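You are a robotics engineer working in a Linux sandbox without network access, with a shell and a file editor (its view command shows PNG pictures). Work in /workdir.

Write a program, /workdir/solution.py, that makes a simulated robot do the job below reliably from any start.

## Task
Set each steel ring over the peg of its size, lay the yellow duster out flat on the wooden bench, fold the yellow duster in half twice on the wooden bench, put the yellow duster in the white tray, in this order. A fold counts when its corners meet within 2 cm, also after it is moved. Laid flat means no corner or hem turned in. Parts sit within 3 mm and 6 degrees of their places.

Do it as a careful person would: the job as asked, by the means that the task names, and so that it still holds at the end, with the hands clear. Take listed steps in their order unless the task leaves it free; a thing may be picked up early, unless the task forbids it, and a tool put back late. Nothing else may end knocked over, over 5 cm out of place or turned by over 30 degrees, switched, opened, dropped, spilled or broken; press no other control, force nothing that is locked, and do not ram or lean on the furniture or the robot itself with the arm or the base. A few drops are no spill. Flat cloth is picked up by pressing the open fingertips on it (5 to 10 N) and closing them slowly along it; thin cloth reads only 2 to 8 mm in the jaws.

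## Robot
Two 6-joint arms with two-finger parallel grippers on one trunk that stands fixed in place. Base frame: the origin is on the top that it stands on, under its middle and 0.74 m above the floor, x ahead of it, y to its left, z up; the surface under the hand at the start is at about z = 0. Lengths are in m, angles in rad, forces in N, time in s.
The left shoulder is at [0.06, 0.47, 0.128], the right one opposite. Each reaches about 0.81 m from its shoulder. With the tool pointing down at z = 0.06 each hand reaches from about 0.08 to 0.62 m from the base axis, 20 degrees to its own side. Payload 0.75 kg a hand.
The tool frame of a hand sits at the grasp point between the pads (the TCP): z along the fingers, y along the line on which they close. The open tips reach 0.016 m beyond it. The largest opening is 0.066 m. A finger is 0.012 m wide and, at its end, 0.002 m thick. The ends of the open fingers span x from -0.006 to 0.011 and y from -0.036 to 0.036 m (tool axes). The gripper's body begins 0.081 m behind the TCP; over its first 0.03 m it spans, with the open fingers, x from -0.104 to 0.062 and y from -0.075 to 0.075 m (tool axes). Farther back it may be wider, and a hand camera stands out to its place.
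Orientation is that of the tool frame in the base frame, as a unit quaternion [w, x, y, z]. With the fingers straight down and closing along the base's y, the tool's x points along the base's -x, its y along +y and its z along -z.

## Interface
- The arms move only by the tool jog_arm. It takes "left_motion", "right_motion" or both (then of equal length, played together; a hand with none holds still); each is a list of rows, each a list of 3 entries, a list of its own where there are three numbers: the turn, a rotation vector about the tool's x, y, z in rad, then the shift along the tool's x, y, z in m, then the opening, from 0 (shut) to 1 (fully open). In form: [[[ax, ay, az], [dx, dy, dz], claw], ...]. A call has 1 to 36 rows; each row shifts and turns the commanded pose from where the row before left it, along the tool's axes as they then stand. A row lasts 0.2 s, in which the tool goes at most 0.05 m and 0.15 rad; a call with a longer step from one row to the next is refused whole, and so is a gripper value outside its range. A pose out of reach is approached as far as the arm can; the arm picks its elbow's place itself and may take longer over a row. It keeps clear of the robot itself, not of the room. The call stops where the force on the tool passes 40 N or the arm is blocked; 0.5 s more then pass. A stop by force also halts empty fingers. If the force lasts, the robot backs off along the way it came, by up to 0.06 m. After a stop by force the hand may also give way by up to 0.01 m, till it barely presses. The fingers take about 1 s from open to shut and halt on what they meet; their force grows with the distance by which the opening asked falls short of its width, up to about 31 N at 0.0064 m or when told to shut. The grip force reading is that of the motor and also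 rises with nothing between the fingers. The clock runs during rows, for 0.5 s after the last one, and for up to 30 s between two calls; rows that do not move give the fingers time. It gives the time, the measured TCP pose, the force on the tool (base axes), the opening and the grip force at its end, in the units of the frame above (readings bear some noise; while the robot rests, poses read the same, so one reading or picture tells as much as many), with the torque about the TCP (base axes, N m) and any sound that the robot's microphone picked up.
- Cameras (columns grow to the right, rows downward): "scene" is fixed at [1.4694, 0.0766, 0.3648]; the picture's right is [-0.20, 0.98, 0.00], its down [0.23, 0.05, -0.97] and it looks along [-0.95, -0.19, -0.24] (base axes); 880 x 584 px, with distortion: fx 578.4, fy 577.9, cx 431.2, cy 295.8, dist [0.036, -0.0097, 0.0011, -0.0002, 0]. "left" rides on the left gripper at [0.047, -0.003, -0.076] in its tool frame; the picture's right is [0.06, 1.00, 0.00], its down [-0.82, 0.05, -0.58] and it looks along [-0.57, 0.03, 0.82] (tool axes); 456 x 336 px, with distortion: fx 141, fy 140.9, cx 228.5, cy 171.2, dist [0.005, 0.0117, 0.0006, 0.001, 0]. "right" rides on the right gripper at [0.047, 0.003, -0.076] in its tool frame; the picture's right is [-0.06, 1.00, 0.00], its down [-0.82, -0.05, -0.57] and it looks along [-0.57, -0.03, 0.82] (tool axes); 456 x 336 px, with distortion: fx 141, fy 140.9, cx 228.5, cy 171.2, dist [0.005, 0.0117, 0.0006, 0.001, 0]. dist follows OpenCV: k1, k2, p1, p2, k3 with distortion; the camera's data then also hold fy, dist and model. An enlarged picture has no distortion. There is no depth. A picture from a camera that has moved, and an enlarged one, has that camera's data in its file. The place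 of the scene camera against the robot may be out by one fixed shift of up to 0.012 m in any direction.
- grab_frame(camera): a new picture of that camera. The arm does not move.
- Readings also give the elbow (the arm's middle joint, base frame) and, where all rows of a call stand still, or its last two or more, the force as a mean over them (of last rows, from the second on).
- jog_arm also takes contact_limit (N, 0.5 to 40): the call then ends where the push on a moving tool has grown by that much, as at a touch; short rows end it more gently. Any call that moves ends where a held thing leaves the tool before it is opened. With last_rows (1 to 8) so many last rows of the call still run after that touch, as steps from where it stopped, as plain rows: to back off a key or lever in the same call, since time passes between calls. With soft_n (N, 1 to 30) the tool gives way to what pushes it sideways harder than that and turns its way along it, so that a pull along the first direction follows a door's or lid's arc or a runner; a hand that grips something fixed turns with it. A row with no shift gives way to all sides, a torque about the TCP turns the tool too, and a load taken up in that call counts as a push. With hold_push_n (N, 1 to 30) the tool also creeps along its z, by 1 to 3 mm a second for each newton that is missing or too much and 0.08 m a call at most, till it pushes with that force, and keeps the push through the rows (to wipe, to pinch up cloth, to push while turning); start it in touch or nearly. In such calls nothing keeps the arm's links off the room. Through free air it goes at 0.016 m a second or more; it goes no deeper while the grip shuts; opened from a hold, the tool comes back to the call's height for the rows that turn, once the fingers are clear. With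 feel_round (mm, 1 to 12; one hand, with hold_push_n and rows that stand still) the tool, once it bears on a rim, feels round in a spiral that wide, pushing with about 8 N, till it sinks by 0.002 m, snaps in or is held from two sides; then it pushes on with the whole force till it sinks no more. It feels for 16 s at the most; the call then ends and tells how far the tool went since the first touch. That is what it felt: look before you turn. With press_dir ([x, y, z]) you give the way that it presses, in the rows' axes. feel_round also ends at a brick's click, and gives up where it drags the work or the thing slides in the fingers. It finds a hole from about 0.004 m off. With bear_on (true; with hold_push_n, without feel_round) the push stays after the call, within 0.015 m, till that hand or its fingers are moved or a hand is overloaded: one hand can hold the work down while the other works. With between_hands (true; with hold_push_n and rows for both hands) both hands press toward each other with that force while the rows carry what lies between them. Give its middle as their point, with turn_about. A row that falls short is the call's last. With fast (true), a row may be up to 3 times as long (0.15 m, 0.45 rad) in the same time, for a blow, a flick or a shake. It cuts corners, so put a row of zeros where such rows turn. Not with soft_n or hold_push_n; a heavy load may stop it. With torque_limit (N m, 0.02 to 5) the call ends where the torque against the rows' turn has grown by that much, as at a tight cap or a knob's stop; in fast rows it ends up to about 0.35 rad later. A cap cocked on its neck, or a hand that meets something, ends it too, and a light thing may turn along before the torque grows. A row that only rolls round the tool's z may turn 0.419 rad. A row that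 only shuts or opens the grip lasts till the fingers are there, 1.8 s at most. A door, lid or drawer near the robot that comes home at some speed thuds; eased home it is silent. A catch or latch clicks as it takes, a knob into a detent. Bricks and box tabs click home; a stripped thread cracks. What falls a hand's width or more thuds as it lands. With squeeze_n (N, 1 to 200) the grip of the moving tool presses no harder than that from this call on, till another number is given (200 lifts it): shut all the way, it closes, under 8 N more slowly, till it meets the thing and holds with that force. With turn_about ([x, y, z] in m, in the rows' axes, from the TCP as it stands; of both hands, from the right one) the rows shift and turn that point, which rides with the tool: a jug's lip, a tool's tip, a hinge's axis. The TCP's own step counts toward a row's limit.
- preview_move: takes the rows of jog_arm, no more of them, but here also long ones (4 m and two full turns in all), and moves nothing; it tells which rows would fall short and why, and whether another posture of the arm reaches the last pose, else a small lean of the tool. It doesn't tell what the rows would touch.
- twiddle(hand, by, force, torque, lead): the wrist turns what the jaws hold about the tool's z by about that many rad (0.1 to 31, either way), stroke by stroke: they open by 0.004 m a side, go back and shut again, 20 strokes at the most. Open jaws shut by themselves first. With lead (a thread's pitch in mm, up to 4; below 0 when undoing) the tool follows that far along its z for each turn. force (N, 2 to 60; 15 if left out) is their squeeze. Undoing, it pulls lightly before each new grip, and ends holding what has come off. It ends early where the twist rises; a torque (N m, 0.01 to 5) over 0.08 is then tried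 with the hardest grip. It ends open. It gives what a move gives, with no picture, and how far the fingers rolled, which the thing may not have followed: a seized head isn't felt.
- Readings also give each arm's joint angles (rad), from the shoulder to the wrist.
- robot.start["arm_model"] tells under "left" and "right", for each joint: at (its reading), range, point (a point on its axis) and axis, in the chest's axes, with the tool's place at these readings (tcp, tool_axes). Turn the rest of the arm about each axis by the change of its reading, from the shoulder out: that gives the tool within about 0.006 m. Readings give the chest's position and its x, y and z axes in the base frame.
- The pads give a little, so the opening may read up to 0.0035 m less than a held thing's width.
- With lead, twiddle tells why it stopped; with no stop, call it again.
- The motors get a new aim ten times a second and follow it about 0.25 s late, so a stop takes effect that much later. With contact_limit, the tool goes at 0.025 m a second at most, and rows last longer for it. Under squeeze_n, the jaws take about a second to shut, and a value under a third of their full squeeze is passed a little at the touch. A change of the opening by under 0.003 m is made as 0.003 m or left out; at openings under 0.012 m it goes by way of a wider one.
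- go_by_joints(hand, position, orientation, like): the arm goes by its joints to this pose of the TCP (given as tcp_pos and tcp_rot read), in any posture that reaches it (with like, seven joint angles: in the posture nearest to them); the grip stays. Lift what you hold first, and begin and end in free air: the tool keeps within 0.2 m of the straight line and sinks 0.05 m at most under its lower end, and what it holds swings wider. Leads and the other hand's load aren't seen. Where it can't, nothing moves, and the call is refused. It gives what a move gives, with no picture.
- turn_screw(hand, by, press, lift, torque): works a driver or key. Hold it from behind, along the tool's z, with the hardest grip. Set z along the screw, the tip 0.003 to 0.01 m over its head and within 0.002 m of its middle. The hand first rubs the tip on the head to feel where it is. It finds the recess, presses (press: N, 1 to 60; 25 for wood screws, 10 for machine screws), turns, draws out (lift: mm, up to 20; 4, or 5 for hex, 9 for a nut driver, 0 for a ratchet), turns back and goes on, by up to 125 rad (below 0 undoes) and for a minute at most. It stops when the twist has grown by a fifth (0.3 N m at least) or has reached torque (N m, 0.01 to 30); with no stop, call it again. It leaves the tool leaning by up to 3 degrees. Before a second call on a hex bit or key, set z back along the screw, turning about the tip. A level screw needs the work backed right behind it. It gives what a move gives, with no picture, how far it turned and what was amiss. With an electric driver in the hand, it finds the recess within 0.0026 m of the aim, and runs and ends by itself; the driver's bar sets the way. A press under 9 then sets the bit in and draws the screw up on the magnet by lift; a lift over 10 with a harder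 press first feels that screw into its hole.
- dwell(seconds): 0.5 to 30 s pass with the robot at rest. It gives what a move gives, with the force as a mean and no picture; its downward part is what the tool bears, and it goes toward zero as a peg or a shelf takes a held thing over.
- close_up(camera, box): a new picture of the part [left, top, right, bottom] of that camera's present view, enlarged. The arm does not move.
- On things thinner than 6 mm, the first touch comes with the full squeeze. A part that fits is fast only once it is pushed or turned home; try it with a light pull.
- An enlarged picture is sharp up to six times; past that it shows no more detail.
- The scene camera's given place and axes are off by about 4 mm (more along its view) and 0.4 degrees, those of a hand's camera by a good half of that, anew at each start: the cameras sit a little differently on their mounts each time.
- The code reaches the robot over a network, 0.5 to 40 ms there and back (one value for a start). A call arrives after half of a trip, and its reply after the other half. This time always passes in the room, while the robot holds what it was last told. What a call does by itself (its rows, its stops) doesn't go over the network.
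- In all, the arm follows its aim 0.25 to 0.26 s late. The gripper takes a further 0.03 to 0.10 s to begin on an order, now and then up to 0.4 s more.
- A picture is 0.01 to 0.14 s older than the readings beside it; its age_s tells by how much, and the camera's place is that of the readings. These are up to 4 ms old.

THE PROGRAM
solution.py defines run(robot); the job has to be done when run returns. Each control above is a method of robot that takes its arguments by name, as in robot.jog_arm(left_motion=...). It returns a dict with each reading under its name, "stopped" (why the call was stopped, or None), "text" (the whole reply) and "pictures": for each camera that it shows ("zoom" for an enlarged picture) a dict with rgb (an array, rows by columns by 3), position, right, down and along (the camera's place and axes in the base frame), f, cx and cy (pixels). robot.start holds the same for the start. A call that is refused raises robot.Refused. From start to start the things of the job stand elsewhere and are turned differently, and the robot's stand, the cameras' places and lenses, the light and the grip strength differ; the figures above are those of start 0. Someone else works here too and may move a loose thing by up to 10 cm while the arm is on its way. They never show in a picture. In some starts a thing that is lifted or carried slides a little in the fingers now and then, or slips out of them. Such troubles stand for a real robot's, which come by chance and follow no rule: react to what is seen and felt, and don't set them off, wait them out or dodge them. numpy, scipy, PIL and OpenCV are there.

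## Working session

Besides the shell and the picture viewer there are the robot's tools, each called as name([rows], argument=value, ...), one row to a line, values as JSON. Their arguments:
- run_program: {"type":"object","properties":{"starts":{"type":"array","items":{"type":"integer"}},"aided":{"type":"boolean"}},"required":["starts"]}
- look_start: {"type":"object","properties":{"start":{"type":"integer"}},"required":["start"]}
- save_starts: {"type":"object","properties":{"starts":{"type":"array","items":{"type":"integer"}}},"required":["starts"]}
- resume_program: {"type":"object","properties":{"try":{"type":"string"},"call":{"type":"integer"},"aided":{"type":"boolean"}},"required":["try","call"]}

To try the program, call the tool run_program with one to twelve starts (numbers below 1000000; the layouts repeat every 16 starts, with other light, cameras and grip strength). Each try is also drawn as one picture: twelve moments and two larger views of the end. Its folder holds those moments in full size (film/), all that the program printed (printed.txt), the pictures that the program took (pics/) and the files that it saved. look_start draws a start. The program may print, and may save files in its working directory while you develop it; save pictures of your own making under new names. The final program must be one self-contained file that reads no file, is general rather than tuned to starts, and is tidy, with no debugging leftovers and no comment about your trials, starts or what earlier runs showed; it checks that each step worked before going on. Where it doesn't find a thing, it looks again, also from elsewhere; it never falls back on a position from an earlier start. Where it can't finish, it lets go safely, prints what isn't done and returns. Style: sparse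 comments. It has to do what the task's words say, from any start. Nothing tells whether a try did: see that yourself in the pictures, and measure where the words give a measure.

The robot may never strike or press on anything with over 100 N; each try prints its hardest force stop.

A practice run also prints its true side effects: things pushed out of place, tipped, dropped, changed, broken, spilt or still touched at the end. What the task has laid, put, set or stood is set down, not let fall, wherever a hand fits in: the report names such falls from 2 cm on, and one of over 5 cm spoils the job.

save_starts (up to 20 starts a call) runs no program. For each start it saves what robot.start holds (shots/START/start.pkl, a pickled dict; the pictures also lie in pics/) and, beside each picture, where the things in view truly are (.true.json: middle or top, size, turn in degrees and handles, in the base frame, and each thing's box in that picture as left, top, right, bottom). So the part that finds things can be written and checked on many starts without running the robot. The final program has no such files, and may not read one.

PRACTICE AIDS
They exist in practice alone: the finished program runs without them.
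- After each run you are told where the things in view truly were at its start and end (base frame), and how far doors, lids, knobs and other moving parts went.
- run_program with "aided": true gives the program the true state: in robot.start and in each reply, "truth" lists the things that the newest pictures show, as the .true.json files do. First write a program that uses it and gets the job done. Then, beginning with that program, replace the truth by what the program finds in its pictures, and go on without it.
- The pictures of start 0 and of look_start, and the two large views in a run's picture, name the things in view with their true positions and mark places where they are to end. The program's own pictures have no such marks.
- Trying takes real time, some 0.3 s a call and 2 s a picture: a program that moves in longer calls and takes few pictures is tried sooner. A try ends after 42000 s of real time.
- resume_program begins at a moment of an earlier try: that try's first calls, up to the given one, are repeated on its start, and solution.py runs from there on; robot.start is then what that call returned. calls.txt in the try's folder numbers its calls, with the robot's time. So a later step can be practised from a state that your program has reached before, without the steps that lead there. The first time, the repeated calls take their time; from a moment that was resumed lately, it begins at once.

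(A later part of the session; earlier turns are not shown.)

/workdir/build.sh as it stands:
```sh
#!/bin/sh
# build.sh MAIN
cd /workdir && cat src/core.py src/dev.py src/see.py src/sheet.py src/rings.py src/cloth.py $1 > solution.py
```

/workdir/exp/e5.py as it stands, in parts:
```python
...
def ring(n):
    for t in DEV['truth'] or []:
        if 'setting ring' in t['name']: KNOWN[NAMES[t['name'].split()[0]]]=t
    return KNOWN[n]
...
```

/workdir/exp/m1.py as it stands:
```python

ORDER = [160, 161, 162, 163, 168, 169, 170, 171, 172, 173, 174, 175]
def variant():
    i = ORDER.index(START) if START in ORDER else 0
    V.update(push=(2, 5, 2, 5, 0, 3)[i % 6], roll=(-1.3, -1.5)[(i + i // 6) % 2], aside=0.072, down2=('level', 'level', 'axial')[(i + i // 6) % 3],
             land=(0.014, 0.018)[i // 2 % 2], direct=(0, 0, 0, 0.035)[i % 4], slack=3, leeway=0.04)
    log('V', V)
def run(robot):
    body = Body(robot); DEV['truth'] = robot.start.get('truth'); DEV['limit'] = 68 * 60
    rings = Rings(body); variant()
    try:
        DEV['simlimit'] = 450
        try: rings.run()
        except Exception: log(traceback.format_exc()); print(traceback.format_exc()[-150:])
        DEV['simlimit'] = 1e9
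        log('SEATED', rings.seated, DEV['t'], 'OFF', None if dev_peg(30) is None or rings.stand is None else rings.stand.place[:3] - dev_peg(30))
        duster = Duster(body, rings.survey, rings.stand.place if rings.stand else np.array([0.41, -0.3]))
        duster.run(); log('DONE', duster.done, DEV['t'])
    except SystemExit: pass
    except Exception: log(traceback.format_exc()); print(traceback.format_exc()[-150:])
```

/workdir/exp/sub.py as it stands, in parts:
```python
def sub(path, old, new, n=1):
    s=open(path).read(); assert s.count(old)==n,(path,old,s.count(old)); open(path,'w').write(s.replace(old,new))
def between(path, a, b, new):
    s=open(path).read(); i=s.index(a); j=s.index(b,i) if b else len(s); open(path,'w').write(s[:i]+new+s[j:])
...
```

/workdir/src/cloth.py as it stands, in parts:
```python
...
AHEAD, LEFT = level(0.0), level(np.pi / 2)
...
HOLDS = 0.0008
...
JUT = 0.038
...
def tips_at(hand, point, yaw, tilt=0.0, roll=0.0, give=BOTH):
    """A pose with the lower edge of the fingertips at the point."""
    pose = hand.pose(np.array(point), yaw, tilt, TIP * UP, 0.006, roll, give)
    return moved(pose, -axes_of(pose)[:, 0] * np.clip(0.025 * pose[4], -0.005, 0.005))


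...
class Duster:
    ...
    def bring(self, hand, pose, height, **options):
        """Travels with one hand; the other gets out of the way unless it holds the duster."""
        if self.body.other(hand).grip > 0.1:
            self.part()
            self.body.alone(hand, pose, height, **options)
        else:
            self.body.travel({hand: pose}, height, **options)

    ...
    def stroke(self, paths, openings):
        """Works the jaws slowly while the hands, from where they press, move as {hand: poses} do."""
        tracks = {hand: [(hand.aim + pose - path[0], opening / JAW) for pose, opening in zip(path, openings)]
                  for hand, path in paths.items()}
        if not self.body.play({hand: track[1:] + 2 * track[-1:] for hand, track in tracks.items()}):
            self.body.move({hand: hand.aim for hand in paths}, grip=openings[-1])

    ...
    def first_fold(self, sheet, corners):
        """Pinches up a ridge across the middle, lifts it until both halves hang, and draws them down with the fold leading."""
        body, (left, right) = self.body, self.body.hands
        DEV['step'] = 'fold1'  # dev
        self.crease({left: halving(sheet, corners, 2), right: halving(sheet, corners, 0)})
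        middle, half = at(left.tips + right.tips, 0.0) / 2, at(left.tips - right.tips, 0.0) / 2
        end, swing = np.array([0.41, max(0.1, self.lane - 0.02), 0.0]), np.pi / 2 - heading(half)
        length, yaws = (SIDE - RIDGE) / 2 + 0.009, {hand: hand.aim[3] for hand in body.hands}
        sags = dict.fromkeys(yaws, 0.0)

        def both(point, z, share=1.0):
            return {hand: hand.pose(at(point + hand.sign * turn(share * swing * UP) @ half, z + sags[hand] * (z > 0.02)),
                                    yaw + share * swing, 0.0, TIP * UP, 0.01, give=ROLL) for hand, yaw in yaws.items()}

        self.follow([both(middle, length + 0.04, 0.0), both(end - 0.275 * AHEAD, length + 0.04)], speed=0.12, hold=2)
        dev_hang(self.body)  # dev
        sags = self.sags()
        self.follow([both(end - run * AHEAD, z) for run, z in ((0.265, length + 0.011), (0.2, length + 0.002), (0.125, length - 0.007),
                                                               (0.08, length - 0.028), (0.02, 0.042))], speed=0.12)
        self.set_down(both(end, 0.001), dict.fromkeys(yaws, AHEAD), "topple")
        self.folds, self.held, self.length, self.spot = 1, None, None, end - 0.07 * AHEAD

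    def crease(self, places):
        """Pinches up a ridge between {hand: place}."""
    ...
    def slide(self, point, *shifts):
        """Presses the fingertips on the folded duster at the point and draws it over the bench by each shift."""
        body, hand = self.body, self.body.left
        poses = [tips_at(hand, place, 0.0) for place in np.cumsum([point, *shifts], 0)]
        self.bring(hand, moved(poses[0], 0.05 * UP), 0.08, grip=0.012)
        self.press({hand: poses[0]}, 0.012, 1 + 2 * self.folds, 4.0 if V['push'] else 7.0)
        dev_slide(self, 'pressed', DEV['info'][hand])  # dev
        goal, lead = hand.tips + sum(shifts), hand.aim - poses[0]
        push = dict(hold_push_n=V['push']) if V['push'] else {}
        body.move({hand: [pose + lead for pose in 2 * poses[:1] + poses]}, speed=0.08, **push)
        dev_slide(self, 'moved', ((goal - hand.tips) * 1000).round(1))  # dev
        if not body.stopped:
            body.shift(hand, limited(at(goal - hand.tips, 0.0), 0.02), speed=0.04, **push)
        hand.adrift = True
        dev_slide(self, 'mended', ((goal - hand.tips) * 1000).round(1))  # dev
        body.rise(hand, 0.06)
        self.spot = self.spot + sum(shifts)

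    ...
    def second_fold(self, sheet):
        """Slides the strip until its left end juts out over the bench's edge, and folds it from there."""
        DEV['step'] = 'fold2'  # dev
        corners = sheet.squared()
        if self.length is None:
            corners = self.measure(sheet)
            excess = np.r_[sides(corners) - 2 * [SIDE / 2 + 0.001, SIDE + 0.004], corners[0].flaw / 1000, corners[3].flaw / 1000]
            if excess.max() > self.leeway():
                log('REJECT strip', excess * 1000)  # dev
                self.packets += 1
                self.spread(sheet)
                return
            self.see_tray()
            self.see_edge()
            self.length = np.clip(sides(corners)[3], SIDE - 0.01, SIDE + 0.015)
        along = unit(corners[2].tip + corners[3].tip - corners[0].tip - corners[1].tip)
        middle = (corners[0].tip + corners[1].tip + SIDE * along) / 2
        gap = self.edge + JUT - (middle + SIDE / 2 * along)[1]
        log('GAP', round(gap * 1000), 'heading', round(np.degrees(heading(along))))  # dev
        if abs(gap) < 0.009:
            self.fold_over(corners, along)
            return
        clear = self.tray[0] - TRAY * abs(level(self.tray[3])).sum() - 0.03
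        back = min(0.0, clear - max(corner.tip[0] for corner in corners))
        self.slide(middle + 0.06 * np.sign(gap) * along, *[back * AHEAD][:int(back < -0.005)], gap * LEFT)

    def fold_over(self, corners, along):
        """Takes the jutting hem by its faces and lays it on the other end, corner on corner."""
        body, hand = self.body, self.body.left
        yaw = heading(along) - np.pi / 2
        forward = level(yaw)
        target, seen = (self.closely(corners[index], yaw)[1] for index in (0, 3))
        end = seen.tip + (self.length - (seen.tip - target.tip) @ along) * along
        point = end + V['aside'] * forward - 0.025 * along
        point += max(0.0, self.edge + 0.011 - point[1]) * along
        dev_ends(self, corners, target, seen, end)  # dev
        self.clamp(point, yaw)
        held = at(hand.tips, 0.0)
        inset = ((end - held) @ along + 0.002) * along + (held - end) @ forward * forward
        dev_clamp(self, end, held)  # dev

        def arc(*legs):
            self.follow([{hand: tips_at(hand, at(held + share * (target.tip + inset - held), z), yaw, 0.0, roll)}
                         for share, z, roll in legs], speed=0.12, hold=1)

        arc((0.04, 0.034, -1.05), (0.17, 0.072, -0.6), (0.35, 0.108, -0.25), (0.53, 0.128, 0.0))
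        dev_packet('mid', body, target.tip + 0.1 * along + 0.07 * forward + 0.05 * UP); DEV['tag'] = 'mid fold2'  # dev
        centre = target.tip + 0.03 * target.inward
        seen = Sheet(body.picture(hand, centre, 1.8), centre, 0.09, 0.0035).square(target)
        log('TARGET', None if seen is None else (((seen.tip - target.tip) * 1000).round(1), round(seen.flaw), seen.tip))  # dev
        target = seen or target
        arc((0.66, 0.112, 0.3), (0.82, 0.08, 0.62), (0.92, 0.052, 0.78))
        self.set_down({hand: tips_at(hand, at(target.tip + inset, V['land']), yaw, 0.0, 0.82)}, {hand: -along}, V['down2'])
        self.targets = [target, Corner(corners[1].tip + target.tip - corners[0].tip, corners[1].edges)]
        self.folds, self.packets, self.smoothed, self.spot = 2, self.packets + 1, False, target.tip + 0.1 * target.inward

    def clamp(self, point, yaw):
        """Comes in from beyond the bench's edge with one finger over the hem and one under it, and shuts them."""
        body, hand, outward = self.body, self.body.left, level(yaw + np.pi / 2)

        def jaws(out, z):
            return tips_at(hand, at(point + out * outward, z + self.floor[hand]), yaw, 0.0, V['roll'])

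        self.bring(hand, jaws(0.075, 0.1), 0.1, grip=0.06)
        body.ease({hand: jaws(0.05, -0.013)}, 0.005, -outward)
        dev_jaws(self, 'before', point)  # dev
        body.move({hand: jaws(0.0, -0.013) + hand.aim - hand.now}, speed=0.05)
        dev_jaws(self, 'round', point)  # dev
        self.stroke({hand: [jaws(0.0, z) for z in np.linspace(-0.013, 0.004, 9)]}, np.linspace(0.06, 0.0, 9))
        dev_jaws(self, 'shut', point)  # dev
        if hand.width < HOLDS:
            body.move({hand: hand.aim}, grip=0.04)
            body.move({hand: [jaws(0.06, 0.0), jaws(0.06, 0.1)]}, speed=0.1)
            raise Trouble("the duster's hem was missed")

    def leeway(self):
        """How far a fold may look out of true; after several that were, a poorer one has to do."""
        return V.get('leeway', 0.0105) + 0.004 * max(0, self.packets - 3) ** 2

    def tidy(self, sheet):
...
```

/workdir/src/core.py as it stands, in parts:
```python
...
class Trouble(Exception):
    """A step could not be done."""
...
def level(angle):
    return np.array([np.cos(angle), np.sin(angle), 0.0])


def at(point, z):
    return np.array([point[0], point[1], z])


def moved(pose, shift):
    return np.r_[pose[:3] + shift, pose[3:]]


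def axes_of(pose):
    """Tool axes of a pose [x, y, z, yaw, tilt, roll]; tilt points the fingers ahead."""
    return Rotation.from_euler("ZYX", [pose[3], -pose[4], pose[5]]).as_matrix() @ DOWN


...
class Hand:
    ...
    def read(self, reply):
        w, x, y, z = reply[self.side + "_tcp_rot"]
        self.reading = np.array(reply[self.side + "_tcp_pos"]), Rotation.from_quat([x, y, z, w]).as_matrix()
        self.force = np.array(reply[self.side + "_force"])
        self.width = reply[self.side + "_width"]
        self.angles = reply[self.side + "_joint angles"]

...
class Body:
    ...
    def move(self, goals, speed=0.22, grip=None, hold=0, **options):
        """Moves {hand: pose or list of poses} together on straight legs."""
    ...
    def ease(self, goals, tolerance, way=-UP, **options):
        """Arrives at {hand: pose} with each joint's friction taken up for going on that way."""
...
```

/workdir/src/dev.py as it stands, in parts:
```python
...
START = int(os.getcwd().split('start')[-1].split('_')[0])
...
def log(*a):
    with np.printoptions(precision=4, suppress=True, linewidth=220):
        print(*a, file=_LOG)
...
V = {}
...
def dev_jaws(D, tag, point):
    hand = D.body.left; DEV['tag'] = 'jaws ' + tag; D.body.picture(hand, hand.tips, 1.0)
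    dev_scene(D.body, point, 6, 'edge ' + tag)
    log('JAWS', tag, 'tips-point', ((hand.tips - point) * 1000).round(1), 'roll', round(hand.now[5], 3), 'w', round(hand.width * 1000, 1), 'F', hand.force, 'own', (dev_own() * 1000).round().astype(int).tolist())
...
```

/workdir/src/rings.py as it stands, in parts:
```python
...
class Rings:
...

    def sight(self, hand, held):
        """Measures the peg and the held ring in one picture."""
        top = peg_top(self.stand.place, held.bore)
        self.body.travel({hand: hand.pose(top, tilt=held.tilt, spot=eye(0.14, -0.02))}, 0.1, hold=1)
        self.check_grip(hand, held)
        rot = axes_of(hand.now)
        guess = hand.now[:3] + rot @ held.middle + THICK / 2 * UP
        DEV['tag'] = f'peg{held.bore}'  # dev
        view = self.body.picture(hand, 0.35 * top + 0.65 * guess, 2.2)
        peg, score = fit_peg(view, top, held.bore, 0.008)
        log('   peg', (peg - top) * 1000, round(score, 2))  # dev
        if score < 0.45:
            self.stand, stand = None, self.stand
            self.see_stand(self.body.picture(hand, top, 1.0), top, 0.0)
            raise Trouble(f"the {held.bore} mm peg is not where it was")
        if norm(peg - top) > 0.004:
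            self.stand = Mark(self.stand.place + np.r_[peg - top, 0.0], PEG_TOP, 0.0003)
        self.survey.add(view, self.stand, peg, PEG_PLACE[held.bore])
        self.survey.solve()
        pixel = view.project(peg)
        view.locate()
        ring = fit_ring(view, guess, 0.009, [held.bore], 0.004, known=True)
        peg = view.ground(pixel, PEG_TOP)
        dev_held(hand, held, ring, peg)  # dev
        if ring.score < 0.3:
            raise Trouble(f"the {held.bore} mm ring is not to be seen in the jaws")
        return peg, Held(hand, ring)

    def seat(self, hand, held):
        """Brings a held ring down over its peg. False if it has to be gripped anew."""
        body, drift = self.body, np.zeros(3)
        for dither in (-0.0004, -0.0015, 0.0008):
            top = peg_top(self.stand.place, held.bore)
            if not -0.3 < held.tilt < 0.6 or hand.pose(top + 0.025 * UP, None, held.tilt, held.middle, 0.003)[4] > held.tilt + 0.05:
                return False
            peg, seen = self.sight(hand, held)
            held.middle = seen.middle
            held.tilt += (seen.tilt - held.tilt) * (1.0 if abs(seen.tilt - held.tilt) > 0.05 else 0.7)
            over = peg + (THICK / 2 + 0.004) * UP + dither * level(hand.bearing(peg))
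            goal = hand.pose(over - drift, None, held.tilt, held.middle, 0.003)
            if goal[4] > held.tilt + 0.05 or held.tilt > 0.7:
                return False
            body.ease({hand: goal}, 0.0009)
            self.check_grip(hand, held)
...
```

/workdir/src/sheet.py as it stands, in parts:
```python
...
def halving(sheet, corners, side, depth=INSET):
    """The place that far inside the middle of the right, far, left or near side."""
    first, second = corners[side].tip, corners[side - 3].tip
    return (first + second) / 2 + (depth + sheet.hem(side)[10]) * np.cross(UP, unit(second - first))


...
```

```bash
cd /workdir && cat exp/sub.py && for f in core cloth rings sheet dev; do cp src/$f.py src/${f}_v9.py; done && python3 - <<'E'
exec(open('exp/sub.py').read())
between(C,'    def clamp(self, point, yaw):','    def leeway(self):','''    def clamp(self, point, yaw):
        """Comes in from beyond the bench's edge, scoops the hem up at that point of it with the lower finger, and shuts."""
        body, hand, outward = self.body, self.body.left, level(yaw + np.pi / 2)

        def jaws(out, z, opening=0.056):
            pose = tips_at(hand, at(point + out * outward, z + self.floor[hand]), yaw, 0.0, V['roll'])
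            return moved(pose, -opening / 2 * axes_of(pose)[:, 1])

        self.bring(hand, jaws(0.07, 0.07), 0.1, grip=0.056)
        body.ease({hand: jaws(0.045, -0.031)}, 0.005, -outward)
        dev_jaws(self, 'before', point)  # dev
        body.move({hand: jaws(0.002, -0.031) + hand.aim - hand.now}, speed=0.05)
        dev_jaws(self, 'round', point)  # dev
        steps = np.linspace((-0.031, 0.056), (0.003, 0.0), 10)
        self.stroke({hand: [jaws(0.002, *step) for step in steps]}, steps[:, 1])
        dev_jaws(self, 'shut', point)  # dev
        if hand.width < HOLDS:
            body.move({hand: hand.aim}, grip=0.03)
            body.move({hand: [jaws(0.06, -0.02), jaws(0.06, 0.07)]}, speed=0.1)
            V['jut'] += 0.007 if V['jut'] < 0.021 else -0.007  # dev
            raise Trouble("the duster's hem was missed")

''')
sub(C,"gap = self.edge + JUT - (middle","gap = self.edge + V['jut'] - (middle")
sub(C,"if abs(gap) < 0.009:","if abs(gap) < 0.0045:")
sub(C,"""        point = end + V['aside'] * forward - 0.025 * along
        point += max(0.0, self.edge + 0.011 - point[1]) * along
""","""        point = end + V['aside'] * forward
        point += (self.edge - point[1]) / along[1] * along
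""")
sub(C,"4.0 if V['push'] else 7.0)","4.0)")
sub(C,"        push = dict(hold_push_n=V['push']) if V['push'] else {}\n","")
sub(C,"speed=0.08, **push)","speed=0.08, hold_push_n=2)")
sub(C,"speed=0.04, **push)","speed=0.04, hold_push_n=2)")
sub(C,"arc((0.04, 0.034, -1.05),","arc((0.005, 0.012, -1.4), (0.04, 0.034, -1.05),")
sub(C,"self.crease({left: halving(sheet, corners, 2), right: halving(sheet, corners, 0)})","self.crease({hand: halving(sheet, corners, side) - 0.001 * AHEAD for hand, side in ((left, 2), (right, 0))})")
sub(R,"def sight(self, hand, held):","def sight(self, hand, held, least):")
sub(R,"if ring.score < 0.3:","if ring.score < least:")
sub(R,"for dither in (-0.0004, -0.0015, 0.0008):","for attempt, dither in enumerate((-0.0007, -0.0017, 0.0005)):")
sub(R,"self.sight(hand, held)","self.sight(hand, held, 0.53 if attempt else 0.3)")
E
cat exp/mock.py
```

```text
def sub(path, old, new, n=1):
    s=open(path).read(); assert s.count(old)==n,(path,old,s.count(old)); open(path,'w').write(s.replace(old,new))
def between(path, a, b, new):
    s=open(path).read(); i=s.index(a); j=s.index(b,i) if b else len(s); open(path,'w').write(s[:i]+new+s[j:])
C,S,H,R,K,D=[f'/workdir/src/{n}.py' for n in ('core','see','sheet','rings','cloth','dev')]
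"""Kinematic stand-in with a crude renderer for smoke tests: python3 exp/mock.py START"""
import sys, os, pickle, json, numpy as np, importlib.util, cv2
from scipy.spatial.transform import Rotation as Rot
class Refused(Exception): pass
NM={'eight':8,'twelve':12,'sixteen':16,'twenty':20,'twenty-four':24,'thirty':30}
OD=dict(zip((30,24,20,16,12,8),(.0534,.0473,.0423,.0373,.0322,.0272))); PP=dict(zip((30,24,20,16,12,8),(0,.0611,.1167,.1673,.2128,.2533)))
class Robot:
    Refused=Refused
    def __init__(s,n):
        s.start=pickle.load(open(f'/workdir/shots/{n%16}/start.pkl','rb')); T={}
        for c in ('scene','left','right'):
            d=json.load(open(f'/workdir/shots/{n%16}/pics/000_{c}.true.json'))
            for t in (d if isinstance(d,list) else d.get('things',d)): T[t['name']]=t
        T.setdefault('ring stand',dict(name='ring stand',centre=[.53,-.3,.02]))
        s.start['truth']=list(T.values()); s.t=0; s.calls=0; s.pics=0; s.T=T
        s.rings={NM[t['name'].split()[0]]:t for t in T.values() if 'setting ring' in t['name']}; s.sy=[t for t in T.values() if 'ring stand' in t['name']][0]['centre'][1]
        s.p={h:np.array(s.start[h+'_tcp_pos']) for h in('left','right')}; s.R={}; s.w={h:.066 for h in s.p}; s.held={}; s.m={}
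        for h in s.p:
            w,x,y,z=s.start[h+'_tcp_rot']; R=s.R[h]=Rot.from_quat([x,y,z,w]).as_matrix(); c=s.start['pictures'][h]
            s.m[h]=((c['position']-s.p[h])@R,R.T@np.c_[c['right'],c['down'],c['along']])
        s.cloth=np.array([t for t in T.values() if 'yellow duster' in t['name']][0]['own_corners'])
        s.state=0; s.last=np.ones(3); s.was={h:False for h in s.p}; s.tray=np.array(T.get('duster tray',dict(centre=[.595,s.sy+.65]))['centre'][:2])
        c=s.cloth.mean(0); s.cloth=c+np.array([[-.09,.04,0],[0,-.08,0],[.07,0,0],[.02,.09,0]])
    def cloth_step(s):
        shut={h:s.w[h]<.005 and h not in s.held for h in s.p}; L,R=[s.p[h]+.016*s.R[h][:,2] for h in s.p]; y=s.sy+.375; a=.1445; st=s.state
        opened=s.was['left'] and not shut['left']; s.was=shut; P=None
        if st==0 and shut['left'] and L[1]>.36 and L[2]<.08: P=[L[:2],L[:2]+[-.06,-.3],L[:2]+[0,-.37],L[:2]+[.07,-.3]]
        elif st==1 and opened: P=[R[:2]-[0,.02],[.37,y+.01],L[:2]]
        elif st==2 and opened: P=[[.15,y-.1],[.36,y-a],[.36,y+a],[.18,y+.1]]
        elif st==3 and opened: P=[[.15,y-a],[.439,y-a],[.439,y+a],[.15,y+a]]
        elif st==4 and opened: m=max(.1,y-.02); P=[[.265,m-a],[.41,m-a],[.41,m+a],[.265,m+a]]
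        elif st==5 and opened and L[1]<s.sy+.7: c=s.cloth; P=[c[0,:2],c[1,:2],c[1,:2]+[0,a],c[0,:2]+[0,a]]
        elif st==6 and opened: P=s.tray+np.array([[-1,-1],[1,-1],[1,1],[-1,1]])*.072
        if st>=5 and abs(s.w['left']-.012)<.0005 and max(L[2],s.last[2])<.013 and abs(s.R['left'][1,2])<.3: s.cloth=s.cloth+(L-s.last)*[1,1,0]
        s.last=L
        if P is not None: s.state+=1; s.cloth=np.c_[np.array(P),np.zeros(len(P))]
    def reply(s,**k):
        s.cloth_step()
        r={a:b for a,b in s.start.items() if a!='pictures'}; r.update(time=s.t,stopped=None,text='',pictures={})
        for h in s.p:
            q=Rot.from_matrix(s.R[h]).as_quat(); r[h+'_tcp_pos']=s.p[h].tolist(); r[h+'_tcp_rot']=[q[3],*q[:3]]; r[h+'_width']=max(s.w[h],OD[s.held[h][0]]-.001 if h in s.held else .0035)
            r[h+'_force']=[0,0,12. if s.p[h][2]<.0195 and not s.held else 0]
        r.update(k); s.calls+=1; return r
    def jog_arm(s,left_motion=None,right_motion=None,**o):
        if left_motion and right_motion: assert len(left_motion)==len(right_motion)
        k=3 if o.get('fast') else 1; json.dumps([left_motion,right_motion,o])
        for h,m in (('left',left_motion),('right',right_motion)):
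            if not m: continue
            assert 1<=len(m)<=36; n=len(m)
            for a,d,g in m:
                assert np.linalg.norm(d)<=.05*k and 0<=g<=1 and np.linalg.norm(a)<=.15*k,(a,d,g)
                s.p[h]=s.p[h]+s.R[h]@d; s.R[h]=s.R[h]@Rot.from_rotvec(a).as_matrix(); s.w[h]=g*.066
                w=s.p[h]-.2*s.R[h][:,2]-[.06,.47 if h=='left' else -.47,.128]
                if np.linalg.norm(w)>.607: print('FAR',h,s.p[h].round(3),np.linalg.norm(w).round(3),round(s.t,1))
                if h in s.held:
                    b,l=s.held[h]; c=s.p[h]+s.R[h]@l
                    if s.w[h]>OD[b]: del s.held[h]; c[2]=.0333 if c[2]>.025 else .007
                    s.rings[b]['centre']=c.tolist()
                else:
                    for b,t in s.rings.items():
                        l=(t['centre']-s.p[h])@s.R[h]
                        if s.w[h]<OD[b] and np.linalg.norm(l-[0,0,.01])<.012: s.held[h]=(b,l)
        s.t+=n*.2+.5; return s.reply()
    def go_by_joints(s,**k):
        json.dumps(k); h=k["hand"]; w,x,y,z=k["orientation"]; s.p[h]=np.array(k["position"]); s.R[h]=Rot.from_quat([x,y,z,w]).as_matrix(); return s.reply()
    def dwell(s,seconds): s.t+=seconds; return s.reply()
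    def close_up(s,camera,box):
        c=s.start['pictures'][camera]; H,W=c['rgb'].shape[:2]; assert 0<=box[0]<box[2]<=W and 0<=box[1]<box[3]<=H,box
        s.pics+=1
        if camera=='scene': return dict(pictures={'zoom':c},text='',stopped=None,truth=s.reply()['truth'])
        k=W/(box[2]-box[0]); f=c['f']*k; m=(np.array([c['cx'],c['cy']])-box[:2])*k; pos=s.p[camera]+s.R[camera]@s.m[camera][0]; R=s.R[camera]@s.m[camera][1]
        im=np.zeros((H,W,3),np.uint8); im[:]=(180,135,95); a=np.linspace(0,6.283,48); C=np.c_[np.cos(a),np.sin(a),0*a]
        def poly(P,col,hull=False):
            q=(np.array(P)-pos)@R
            if q[:,2].min()<.02:
                q=np.array([p for a,b in zip(q,np.roll(q,-1,0)) for p in ([a] if a[2]>=.02 else [])+([a+(b-a)*(.02-a[2])/(b[2]-a[2])] if (a[2]-.02)*(b[2]-.02)<0 else [])])
                if len(q)<3: return
            u=((f*q[:,:2]/q[:,2:]+m)*16).astype(np.int32); cv2.fillPoly(im,[cv2.convexHull(u) if hull else u],col,cv2.LINE_AA,4)
        for x in np.arange(.365,.69,.033): poly([[x,s.sy-.035,.01],[x+.034,s.sy-.035,.01],[x+.034,s.sy+.195,.01],[x,s.sy+.195,.01]],(130,75,78)); poly([[x,s.sy-.03,.026],[x+.034,s.sy-.03,.026],[x+.034,s.sy+.03,.026],[x,s.sy+.03,.026]],(200,140,85))
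        for x in np.arange(0,.8,.1): poly([[x,s.sy+.84,0],[x+.101,s.sy+.84,0],[x+.101,s.sy+1.4,0],[x,s.sy+1.4,0]],(130,120,122))
        for q in np.ndindex(4,4): poly(np.c_[s.tray-.11+(np.array([[0,0],[1,0],[1,1],[0,1]])+q)*.055,[.022]*4],(230,228,225))
        poly(s.cloth*[1,1,0],(215,185,50),True)
        for b in OD: p=np.array([.41+PP[b],s.sy,0]); r=b/2000-.0005; poly(np.r_[p+C*r+[0,0,.0263],p+C*r+[0,0,.0415]],(70,70,72),True)
        for b,t in sorted(s.rings.items(),key=lambda x:x[1]['centre'][2]):
            p=np.array(t['centre'])+[0,0,.007]; poly(p+C*(OD[b]/2-.0004),(225,225,228)); poly(p+C*(b/2000+.0004),(90,70,60))
        im=np.clip(im+np.random.normal(0,2,im.shape),0,255).astype(np.uint8)
        return dict(text='',stopped=None,truth=s.reply()['truth'],pictures={'zoom':dict(rgb=im,position=pos.tolist(),right=R[:,0],down=R[:,1],along=R[:,2],f=f,cx=m[0],cy=m[1])})
if __name__=='__main__':
    import time
    for n in map(int,sys.argv[1:]):
        d=f'/tmp/mock/000_start{n}'; os.system(f'rm -rf {d}'); os.makedirs(d); os.chdir(d); t0=time.time()
        sp=importlib.util.spec_from_file_location('sol','/workdir/solution.py'); m=importlib.util.module_from_spec(sp); sp.loader.exec_module(m)
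        r=Robot(n); getattr(m,'DEV',{})['once']=1; m.run(r); print(n,'time',round(r.t),'calls',r.calls,'pics',r.pics,'cpu',round(time.time()-t0),'rings',len(r.rings),'cloth state',r.state)Traceback (most recent call last):
  File "<stdin>", line 2, in <module>
  File "<string>", line 4, in between
ValueError: substring not found
```

```bash
cd /workdir && python3 - <<'E'
exec(open('exp/sub.py').read())
between(K,'    def clamp(self, point, yaw):','    def leeway(self):','''    def clamp(self, point, yaw):
        """Comes in from beyond the bench's edge, scoops the hem up at that point of it with the lower finger, and shuts."""
        body, hand, outward = self.body, self.body.left, level(yaw + np.pi / 2)

        def jaws(out, z, opening=0.056):
            pose = tips_at(hand, at(point + out * outward, z + self.floor[hand]), yaw, 0.0, V['roll'])
            return moved(pose, -opening / 2 * axes_of(pose)[:, 1])

        self.bring(hand, jaws(0.07, 0.07), 0.1, grip=0.056)
        body.ease({hand: jaws(0.045, -0.031)}, 0.005, -outward)
        dev_jaws(self, 'before', point)  # dev
        body.move({hand: jaws(0.002, -0.031) + hand.aim - hand.now}, speed=0.05)
        dev_jaws(self, 'round', point)  # dev
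        steps = np.linspace((-0.031, 0.056), (0.003, 0.0), 10)
        self.stroke({hand: [jaws(0.002, *step) for step in steps]}, steps[:, 1])
        dev_jaws(self, 'shut', point)  # dev
        if hand.width < HOLDS:
            body.move({hand: hand.aim}, grip=0.03)
            body.move({hand: [jaws(0.06, -0.02), jaws(0.06, 0.07)]}, speed=0.1)
            V['jut'] += 0.007 if V['jut'] < 0.021 else -0.007  # dev
            raise Trouble("the duster's hem was missed")

''')
sub(K,"gap = self.edge + JUT - (middle","gap = self.edge + V['jut'] - (middle")
sub(K,"if abs(gap) < 0.009:","if abs(gap) < 0.0045:")
sub(K,"""        point = end + V['aside'] * forward - 0.025 * along
        point += max(0.0, self.edge + 0.011 - point[1]) * along
""","""        point = end + V['aside'] * forward
        point += (self.edge - point[1]) / along[1] * along
""")
sub(K,"4.0 if V['push'] else 7.0)","4.0)")
sub(K,"        push = dict(hold_push_n=V['push']) if V['push'] else {}\n","")
sub(K,"speed=0.08, **push)","speed=0.08, hold_push_n=2)")
sub(K,"speed=0.04, **push)","speed=0.04, hold_push_n=2)")
sub(K,"arc((0.04, 0.034, -1.05),","arc((0.005, 0.012, -1.4), (0.04, 0.034, -1.05),")
sub(K,"self.crease({left: halving(sheet, corners, 2), right: halving(sheet, corners, 0)})","self.crease({hand: halving(sheet, corners, side) - 0.001 * AHEAD for hand, side in ((left, 2), (right, 0))})")
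sub(R,"def sight(self, hand, held):","def sight(self, hand, held, least):")
sub(R,"if ring.score < 0.3:","if ring.score < least:")
sub(R,"for dither in (-0.0004, -0.0015, 0.0008):","for attempt, dither in enumerate((-0.0007, -0.0017, 0.0005)):")
sub(R,"self.sight(hand, held)","self.sight(hand, held, 0.53 if attempt else 0.3)")
between('exp/m1.py','ORDER =','def run(robot)','''ORDER = [176, 177, 178, 179, 184, 185, 186, 187, 188, 189, 190, 191]
def variant():
    i = ORDER.index(START) if START in ORDER else 0
    V.update(jut=(0.018, 0.022, 0.026)[i % 3], roll=(-1.55, -1.7)[i % 2], aside=0.072, down2=('level', 'level', 'axial', 'level')[(i + i // 4) % 4],
             land=(0.014, 0.018)[i // 2 % 2], direct=(0, 0, 0, 0.035)[i % 4], slack=2, leeway=0.04)
    log('V', V)
''')
sub('exp/m1.py','68 * 60','88 * 60')
E
grep -h "push" runs/030_start*/log.txt | head -12 | cut -c1-120; grep -h "^SLIDE 1 mended" runs/030_start*/log.txt | cut -c1-100 | head -12; sh build.sh exp/m1.py && python3 exp/mock.py 176 185 179; grep -E "^(GAP|JAWS|TROUBLE|DONE|Trace|DOWN|SLIDE|REJ)" /tmp/mock/000_start1{76,85,79}/log.txt | cut -c10-190
```

```text
V {'push': 2, 'roll': -1.3, 'aside': 0.072, 'down2': 'level', 'land': 0.014, 'direct': 0, 'slack': 3, 'leeway': 0.04}
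V {'push': 5, 'roll': -1.5, 'aside': 0.072, 'down2': 'level', 'land': 0.014, 'direct': 0, 'slack': 3, 'leeway': 0.04}
V {'push': 2, 'roll': -1.3, 'aside': 0.072, 'down2': 'axial', 'land': 0.018, 'direct': 0, 'slack': 3, 'leeway': 0.04}
V {'push': 5, 'roll': -1.5, 'aside': 0.072, 'down2': 'level', 'land': 0.018, 'direct': 0.035, 'slack': 3, 'leeway': 0.04
V {'push': 0, 'roll': -1.3, 'aside': 0.072, 'down2': 'level', 'land': 0.014, 'direct': 0, 'slack': 3, 'leeway': 0.04}
V {'push': 3, 'roll': -1.5, 'aside': 0.072, 'down2': 'axial', 'land': 0.014, 'direct': 0, 'slack': 3, 'leeway': 0.04}
V {'push': 2, 'roll': -1.5, 'aside': 0.072, 'down2': 'level', 'land': 0.018, 'direct': 0, 'slack': 3, 'leeway': 0.04}
V {'push': 5, 'roll': -1.3, 'aside': 0.072, 'down2': 'axial', 'land': 0.018, 'direct': 0.035, 'slack': 3, 'leeway': 0.04
V {'push': 2, 'roll': -1.5, 'aside': 0.072, 'down2': 'level', 'land': 0.014, 'direct': 0, 'slack': 3, 'leeway': 0.04}
V {'push': 5, 'roll': -1.3, 'aside': 0.072, 'down2': 'level', 'land': 0.014, 'direct': 0, 'slack': 3, 'leeway': 0.04}
V {'push': 0, 'roll': -1.5, 'aside': 0.072, 'down2': 'axial', 'land': 0.018, 'direct': 0, 'slack': 3, 'leeway': 0.04}
V {'push': 3, 'roll': -1.3, 'aside': 0.072, 'down2': 'level', 'land': 0.018, 'direct': 0.035, 'slack': 3, 'leeway': 0.04
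SLIDE 1 mended [-1.1  0.1  0.5] tips [354.  501.7   1.3] F [ 3.  -2.8  5.7] own [[283, 562, -38], [2
SLIDE 1 mended [-1.8  0.3 -0.4] tips [350.4 507.3   0.3] F [ 4.1 -2.   5.3] own [[286, 570, -37], [2
SLIDE 1 mended [-2.  -0.3  1.4] tips [364.8 504.4   2.2] F [ 3.5 -2.5  7.1] own [[313, 567, -48], [2
SLIDE 1 mended [-0.1  0.5 -0.3] tips [355.2 601.5   0.9] F [-4.9 -5.5  6.2] own [[291, 394, 1], [282
SLIDE 1 mended [-1.3 -1.1  1.6] tips [349.5 501.6   0.5] F [ 6.1 -1.3  4.4] own [[285, 292, 6], [287
SLIDE 1 mended [-1.3 -0.1  2.6] tips [358.3 503.7  -1.2] F [ 6.7 -2.   8.6] own [[314, 572, -45], [2
SLIDE 1 mended [-1.9 -1.2 -0.6] tips [359.7 504.5   1.3] F [ 6.3 -1.3  4.7] own [[289, 300, 1], [281
SLIDE 1 mended [-1.5 -0.1  0.2] tips [352.3 500.3   1.1] F [-0.3 -4.4  6.6] own [[284, 293, 1], [280
SLIDE 1 mended [-2.8 -1.5 -0.9] tips [355.3 503.6   1.5] F [ 5.9 -3.6 10.5] own [[285, 294, 1], [281
SLIDE 1 mended [-1.6 -0.4 -1.1] tips [364.9 501.8   0.9] F [ 5.3 -2.5  6.7] own [[302, 293, 9], [294
176 time 424 calls 397 pics 141 cpu 20 rings 6 cloth state 7
185 time 421 calls 393 pics 137 cpu 20 rings 6 cloth state 7
179 time 371 calls 352 pics 128 cpu 17 rings 6 cloth state 7
/000_start176/log.txt:DOWN apex left [-0. -0.  0.] [0 0 0] w 3.5
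/000_start176/log.txt:DOWN apex right [ 0.  0. -0.] [0 0 0] w 3.5
/000_start176/log.txt:DOWN pair left [-0. -0.  0.] [0 0 0] w 3.5
/000_start176/log.txt:DOWN pair right [ 0.  0. -0.] [0 0 0] w 3.5
/000_start176/log.txt:DOWN fold1 left [ 0. -0.  0.] [0 0 0] w 3.5
/000_start176/log.txt:DOWN fold1 right [-0.  0. -0.] [0 0 0] w 3.5
/000_start176/log.txt:GAP 312 heading 90
/000_start176/log.txt:SLIDE 1 pressed off [0.  0.  3.7] roll 0/0 tilt 0.00 F 12.0 tips [337.6 160.8   3.7] F [ 0.  0. 12.] own [[460, 45, 1], [412, 153, 1], [454, 189, 1], [581, 144
/000_start176/log.txt:SLIDE 1 moved [ 0. -0.  0.] tips [337.6 472.4   3.7] F [ 0.  0. 12.] own [[460, 45, 1], [412, 153, 1], [454, 189, 1], [581, 144, 1]]
/000_start176/log.txt:SLIDE 1 mended [ 0. -0.  0.] tips [337.6 472.4   3.7] F [ 0.  0. 12.] own [[460, 45, 1], [412, 153, 1], [454, 189, 1], [581, 144, 1]]
/000_start176/log.txt:GAP 1 heading 90
/000_start176/log.txt:JAWS before tips-point [ 0.1 44.4 -2.3] roll -1.55 w 56.0 F [ 0.  0. 12.] own [[460, 45, 1], [412, 153, 1], [454, 189, 1], [581, 144, 1]]
/000_start176/log.txt:JAWS round tips-point [ 0.   1.4 -2.3] roll -1.55 w 56.0 F [ 0.  0. 12.] own [[460, 45, 1], [412, 153, 1], [454, 189, 1], [581, 144, 1]]
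/000_start176/log.txt:JAWS shut tips-point [0.  2.  3.7] roll -1.55 w 3.5 F [ 0.  0. 12.] own [[460, 45, 1], [412, 153, 1], [454, 189, 1], [581, 144, 1]]
/000_start176/log.txt:DOWN fold2 left [ 0. -0.  0.] [0 0 0] w 3.5
/000_start176/log.txt:SLIDE 2 pressed off [0.  0.  2.7] roll 0/0 tilt 0.00 F 12.0 tips [335.7 315.1   2.7] F [ 0.  0. 12.] own [[460, 45, 1], [412, 153, 1], [454, 189, 1], [581, 144
/000_start176/log.txt:SLIDE 2 moved [-0. -0. -0.] tips [318.7  70.7   2.7] F [ 0.  0. 12.] own [[460, 45, 1], [412, 153, 1], [454, 189, 1], [581, 144, 1]]
/000_start176/log.txt:SLIDE 2 mended [-0. -0. -0.] tips [318.7  70.7   2.7] F [ 0.  0. 12.] own [[460, 45, 1], [412, 153, 1], [454, 189, 1], [581, 144, 1]]
/000_start176/log.txt:DOWN stow left [-0.  0.  0.] [0 0 0] w 3.5
/000_start176/log.txt:DONE True 424.1999999999997
/000_start185/log.txt:DOWN apex left [ 0. -0. -0.] [0 0 0] w 3.5
/000_start185/log.txt:DOWN apex right [-0. -0.  0.] [0 0 0] w 3.5
/000_start185/log.txt:DOWN pair left [ 0. -0. -0.] [0 0 0] w 3.5
/000_start185/log.txt:DOWN pair right [-0. -0.  0.] [0 0 0] w 3.5
/000_start185/log.txt:DOWN fold1 left [ 0. -0.  0.] [0 0 0] w 3.5
/000_start185/log.txt:DOWN fold1 right [-0. -0.  0.] [0 0 0] w 3.5
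/000_start185/log.txt:GAP 364 heading 90
/000_start185/log.txt:SLIDE 1 pressed off [ 0.  -0.   3.1] roll 0/0 tilt 0.00 F 12.0 tips [337.3 215.7   3.1] F [ 0.  0. 12.] own [[486, 109, 1], [410, 197, 1], [433, 237, 3], [566,
/000_start185/log.txt:SLIDE 1 moved [-0.  0. -0.] tips [337.3 579.8   3.1] F [ 0.  0. 12.] own [[486, 109, 1], [410, 197, 1], [433, 237, 3], [566, 216, 3]]
/000_start185/log.txt:SLIDE 1 mended [-0.  0. -0.] tips [337.3 579.8   3.1] F [ 0.  0. 12.] own [[486, 109, 1], [410, 197, 1], [433, 237, 3], [566, 216, 3]]
/000_start185/log.txt:GAP 2 heading 90
/000_start185/log.txt:JAWS before tips-point [-2.  43.1  0.4] roll -1.504 w 56.0 F [ 0.  0. 12.] own [[486, 109, 1], [410, 197, 1], [433, 237, 3], [566, 216, 3]]
/000_start185/log.txt:JAWS round tips-point [-0.2  4.4  0. ] roll -1.658 w 56.0 F [ 0.  0. 12.] own [[486, 109, 1], [410, 197, 1], [433, 237, 3], [566, 216, 3]]
/000_start185/log.txt:JAWS shut tips-point [3.4 2.  6.6] roll -1.616 w 3.5 F [ 0.  0. 12.] own [[486, 109, 1], [410, 197, 1], [433, 237, 3], [566, 216, 3]]
/000_start185/log.txt:DOWN fold2 left [ 0. -0.  0.] [0 0 0] w 3.5
/000_start185/log.txt:SLIDE 2 pressed off [ 0.  -0.   3.7] roll 0/0 tilt 0.00 F 12.0 tips [337.1 421.8   3.7] F [ 0.  0. 12.] own [[486, 109, 1], [410, 197, 1], [433, 237, 3], [566,
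/000_start185/log.txt:SLIDE 2 moved [-0.  0. -0.] tips [333.6 180.3   3.7] F [ 0.  0. 12.] own [[486, 109, 1], [410, 197, 1], [433, 237, 3], [566, 216, 3]]
/000_start185/log.txt:SLIDE 2 mended [-0.  0. -0.] tips [333.6 180.3   3.7] F [ 0.  0. 12.] own [[486, 109, 1], [410, 197, 1], [433, 237, 3], [566, 216, 3]]
/000_start185/log.txt:DOWN stow left [ 0. -0.  0.] [0 0 0] w 3.5
/000_start185/log.txt:DONE True 420.7999999999996
/000_start179/log.txt:DOWN apex left [-0. -0.  0.] [0 0 0] w 3.5
/000_start179/log.txt:DOWN apex right [0. 0. 0.] [0 0 0] w 3.5
/000_start179/log.txt:DOWN pair left [-0. -0.  0.] [0 0 0] w 3.5
/000_start179/log.txt:DOWN pair right [0. 0. 0.] [0 0 0] w 3.5
/000_start179/log.txt:DOWN fold1 left [-0. -0.  0.] [0 0 0] w 3.5
/000_start179/log.txt:DOWN fold1 right [0. 0. 0.] [0 0 0] w 3.5
/000_start179/log.txt:GAP 311 heading 90
/000_start179/log.txt:SLIDE 1 pressed off [-0.   0.   3.7] roll 0/0 tilt 0.00 F 12.0 tips [337.3 161.1   3.7] F [ 0.  0. 12.] own [[541, 21, 1], [464, 101, 13], [480, 149, 8], [614,
/000_start179/log.txt:SLIDE 1 moved [ 0. -0. -0.] tips [337.3 472.4   3.7] F [ 0.  0. 12.] own [[541, 21, 1], [464, 101, 13], [480, 149, 8], [614, 119, 1]]
/000_start179/log.txt:SLIDE 1 mended [ 0. -0. -0.] tips [337.3 472.4   3.7] F [ 0.  0. 12.] own [[541, 21, 1], [464, 101, 13], [480, 149, 8], [614, 119, 1]]
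/000_start179/log.txt:GAP 1 heading 90
/000_start179/log.txt:JAWS before tips-point [ 0.1 48.6 -2.5] roll -1.7 w 56.0 F [ 0.  0. 12.] own [[541, 21, 1], [464, 101, 13], [480, 149, 8], [614, 119, 1]]
/000_start179/log.txt:JAWS round tips-point [ 0.   5.6 -2.5] roll -1.7 w 56.0 F [ 0.  0. 12.] own [[541, 21, 1], [464, 101, 13], [480, 149, 8], [614, 119, 1]]
/000_start179/log.txt:JAWS shut tips-point [0.  2.  3.7] roll -1.7 w 3.5 F [ 0.  0. 12.] own [[541, 21, 1], [464, 101, 13], [480, 149, 8], [614, 119, 1]]
/000_start179/log.txt:DOWN fold2 left [ 0. -0.  0.] [0 0 0] w 3.5
/000_start179/log.txt:DOWN stow left [-0. -0.  0.] [0 0 0] w 3.5
/000_start179/log.txt:DONE True 370.6999999999997
```

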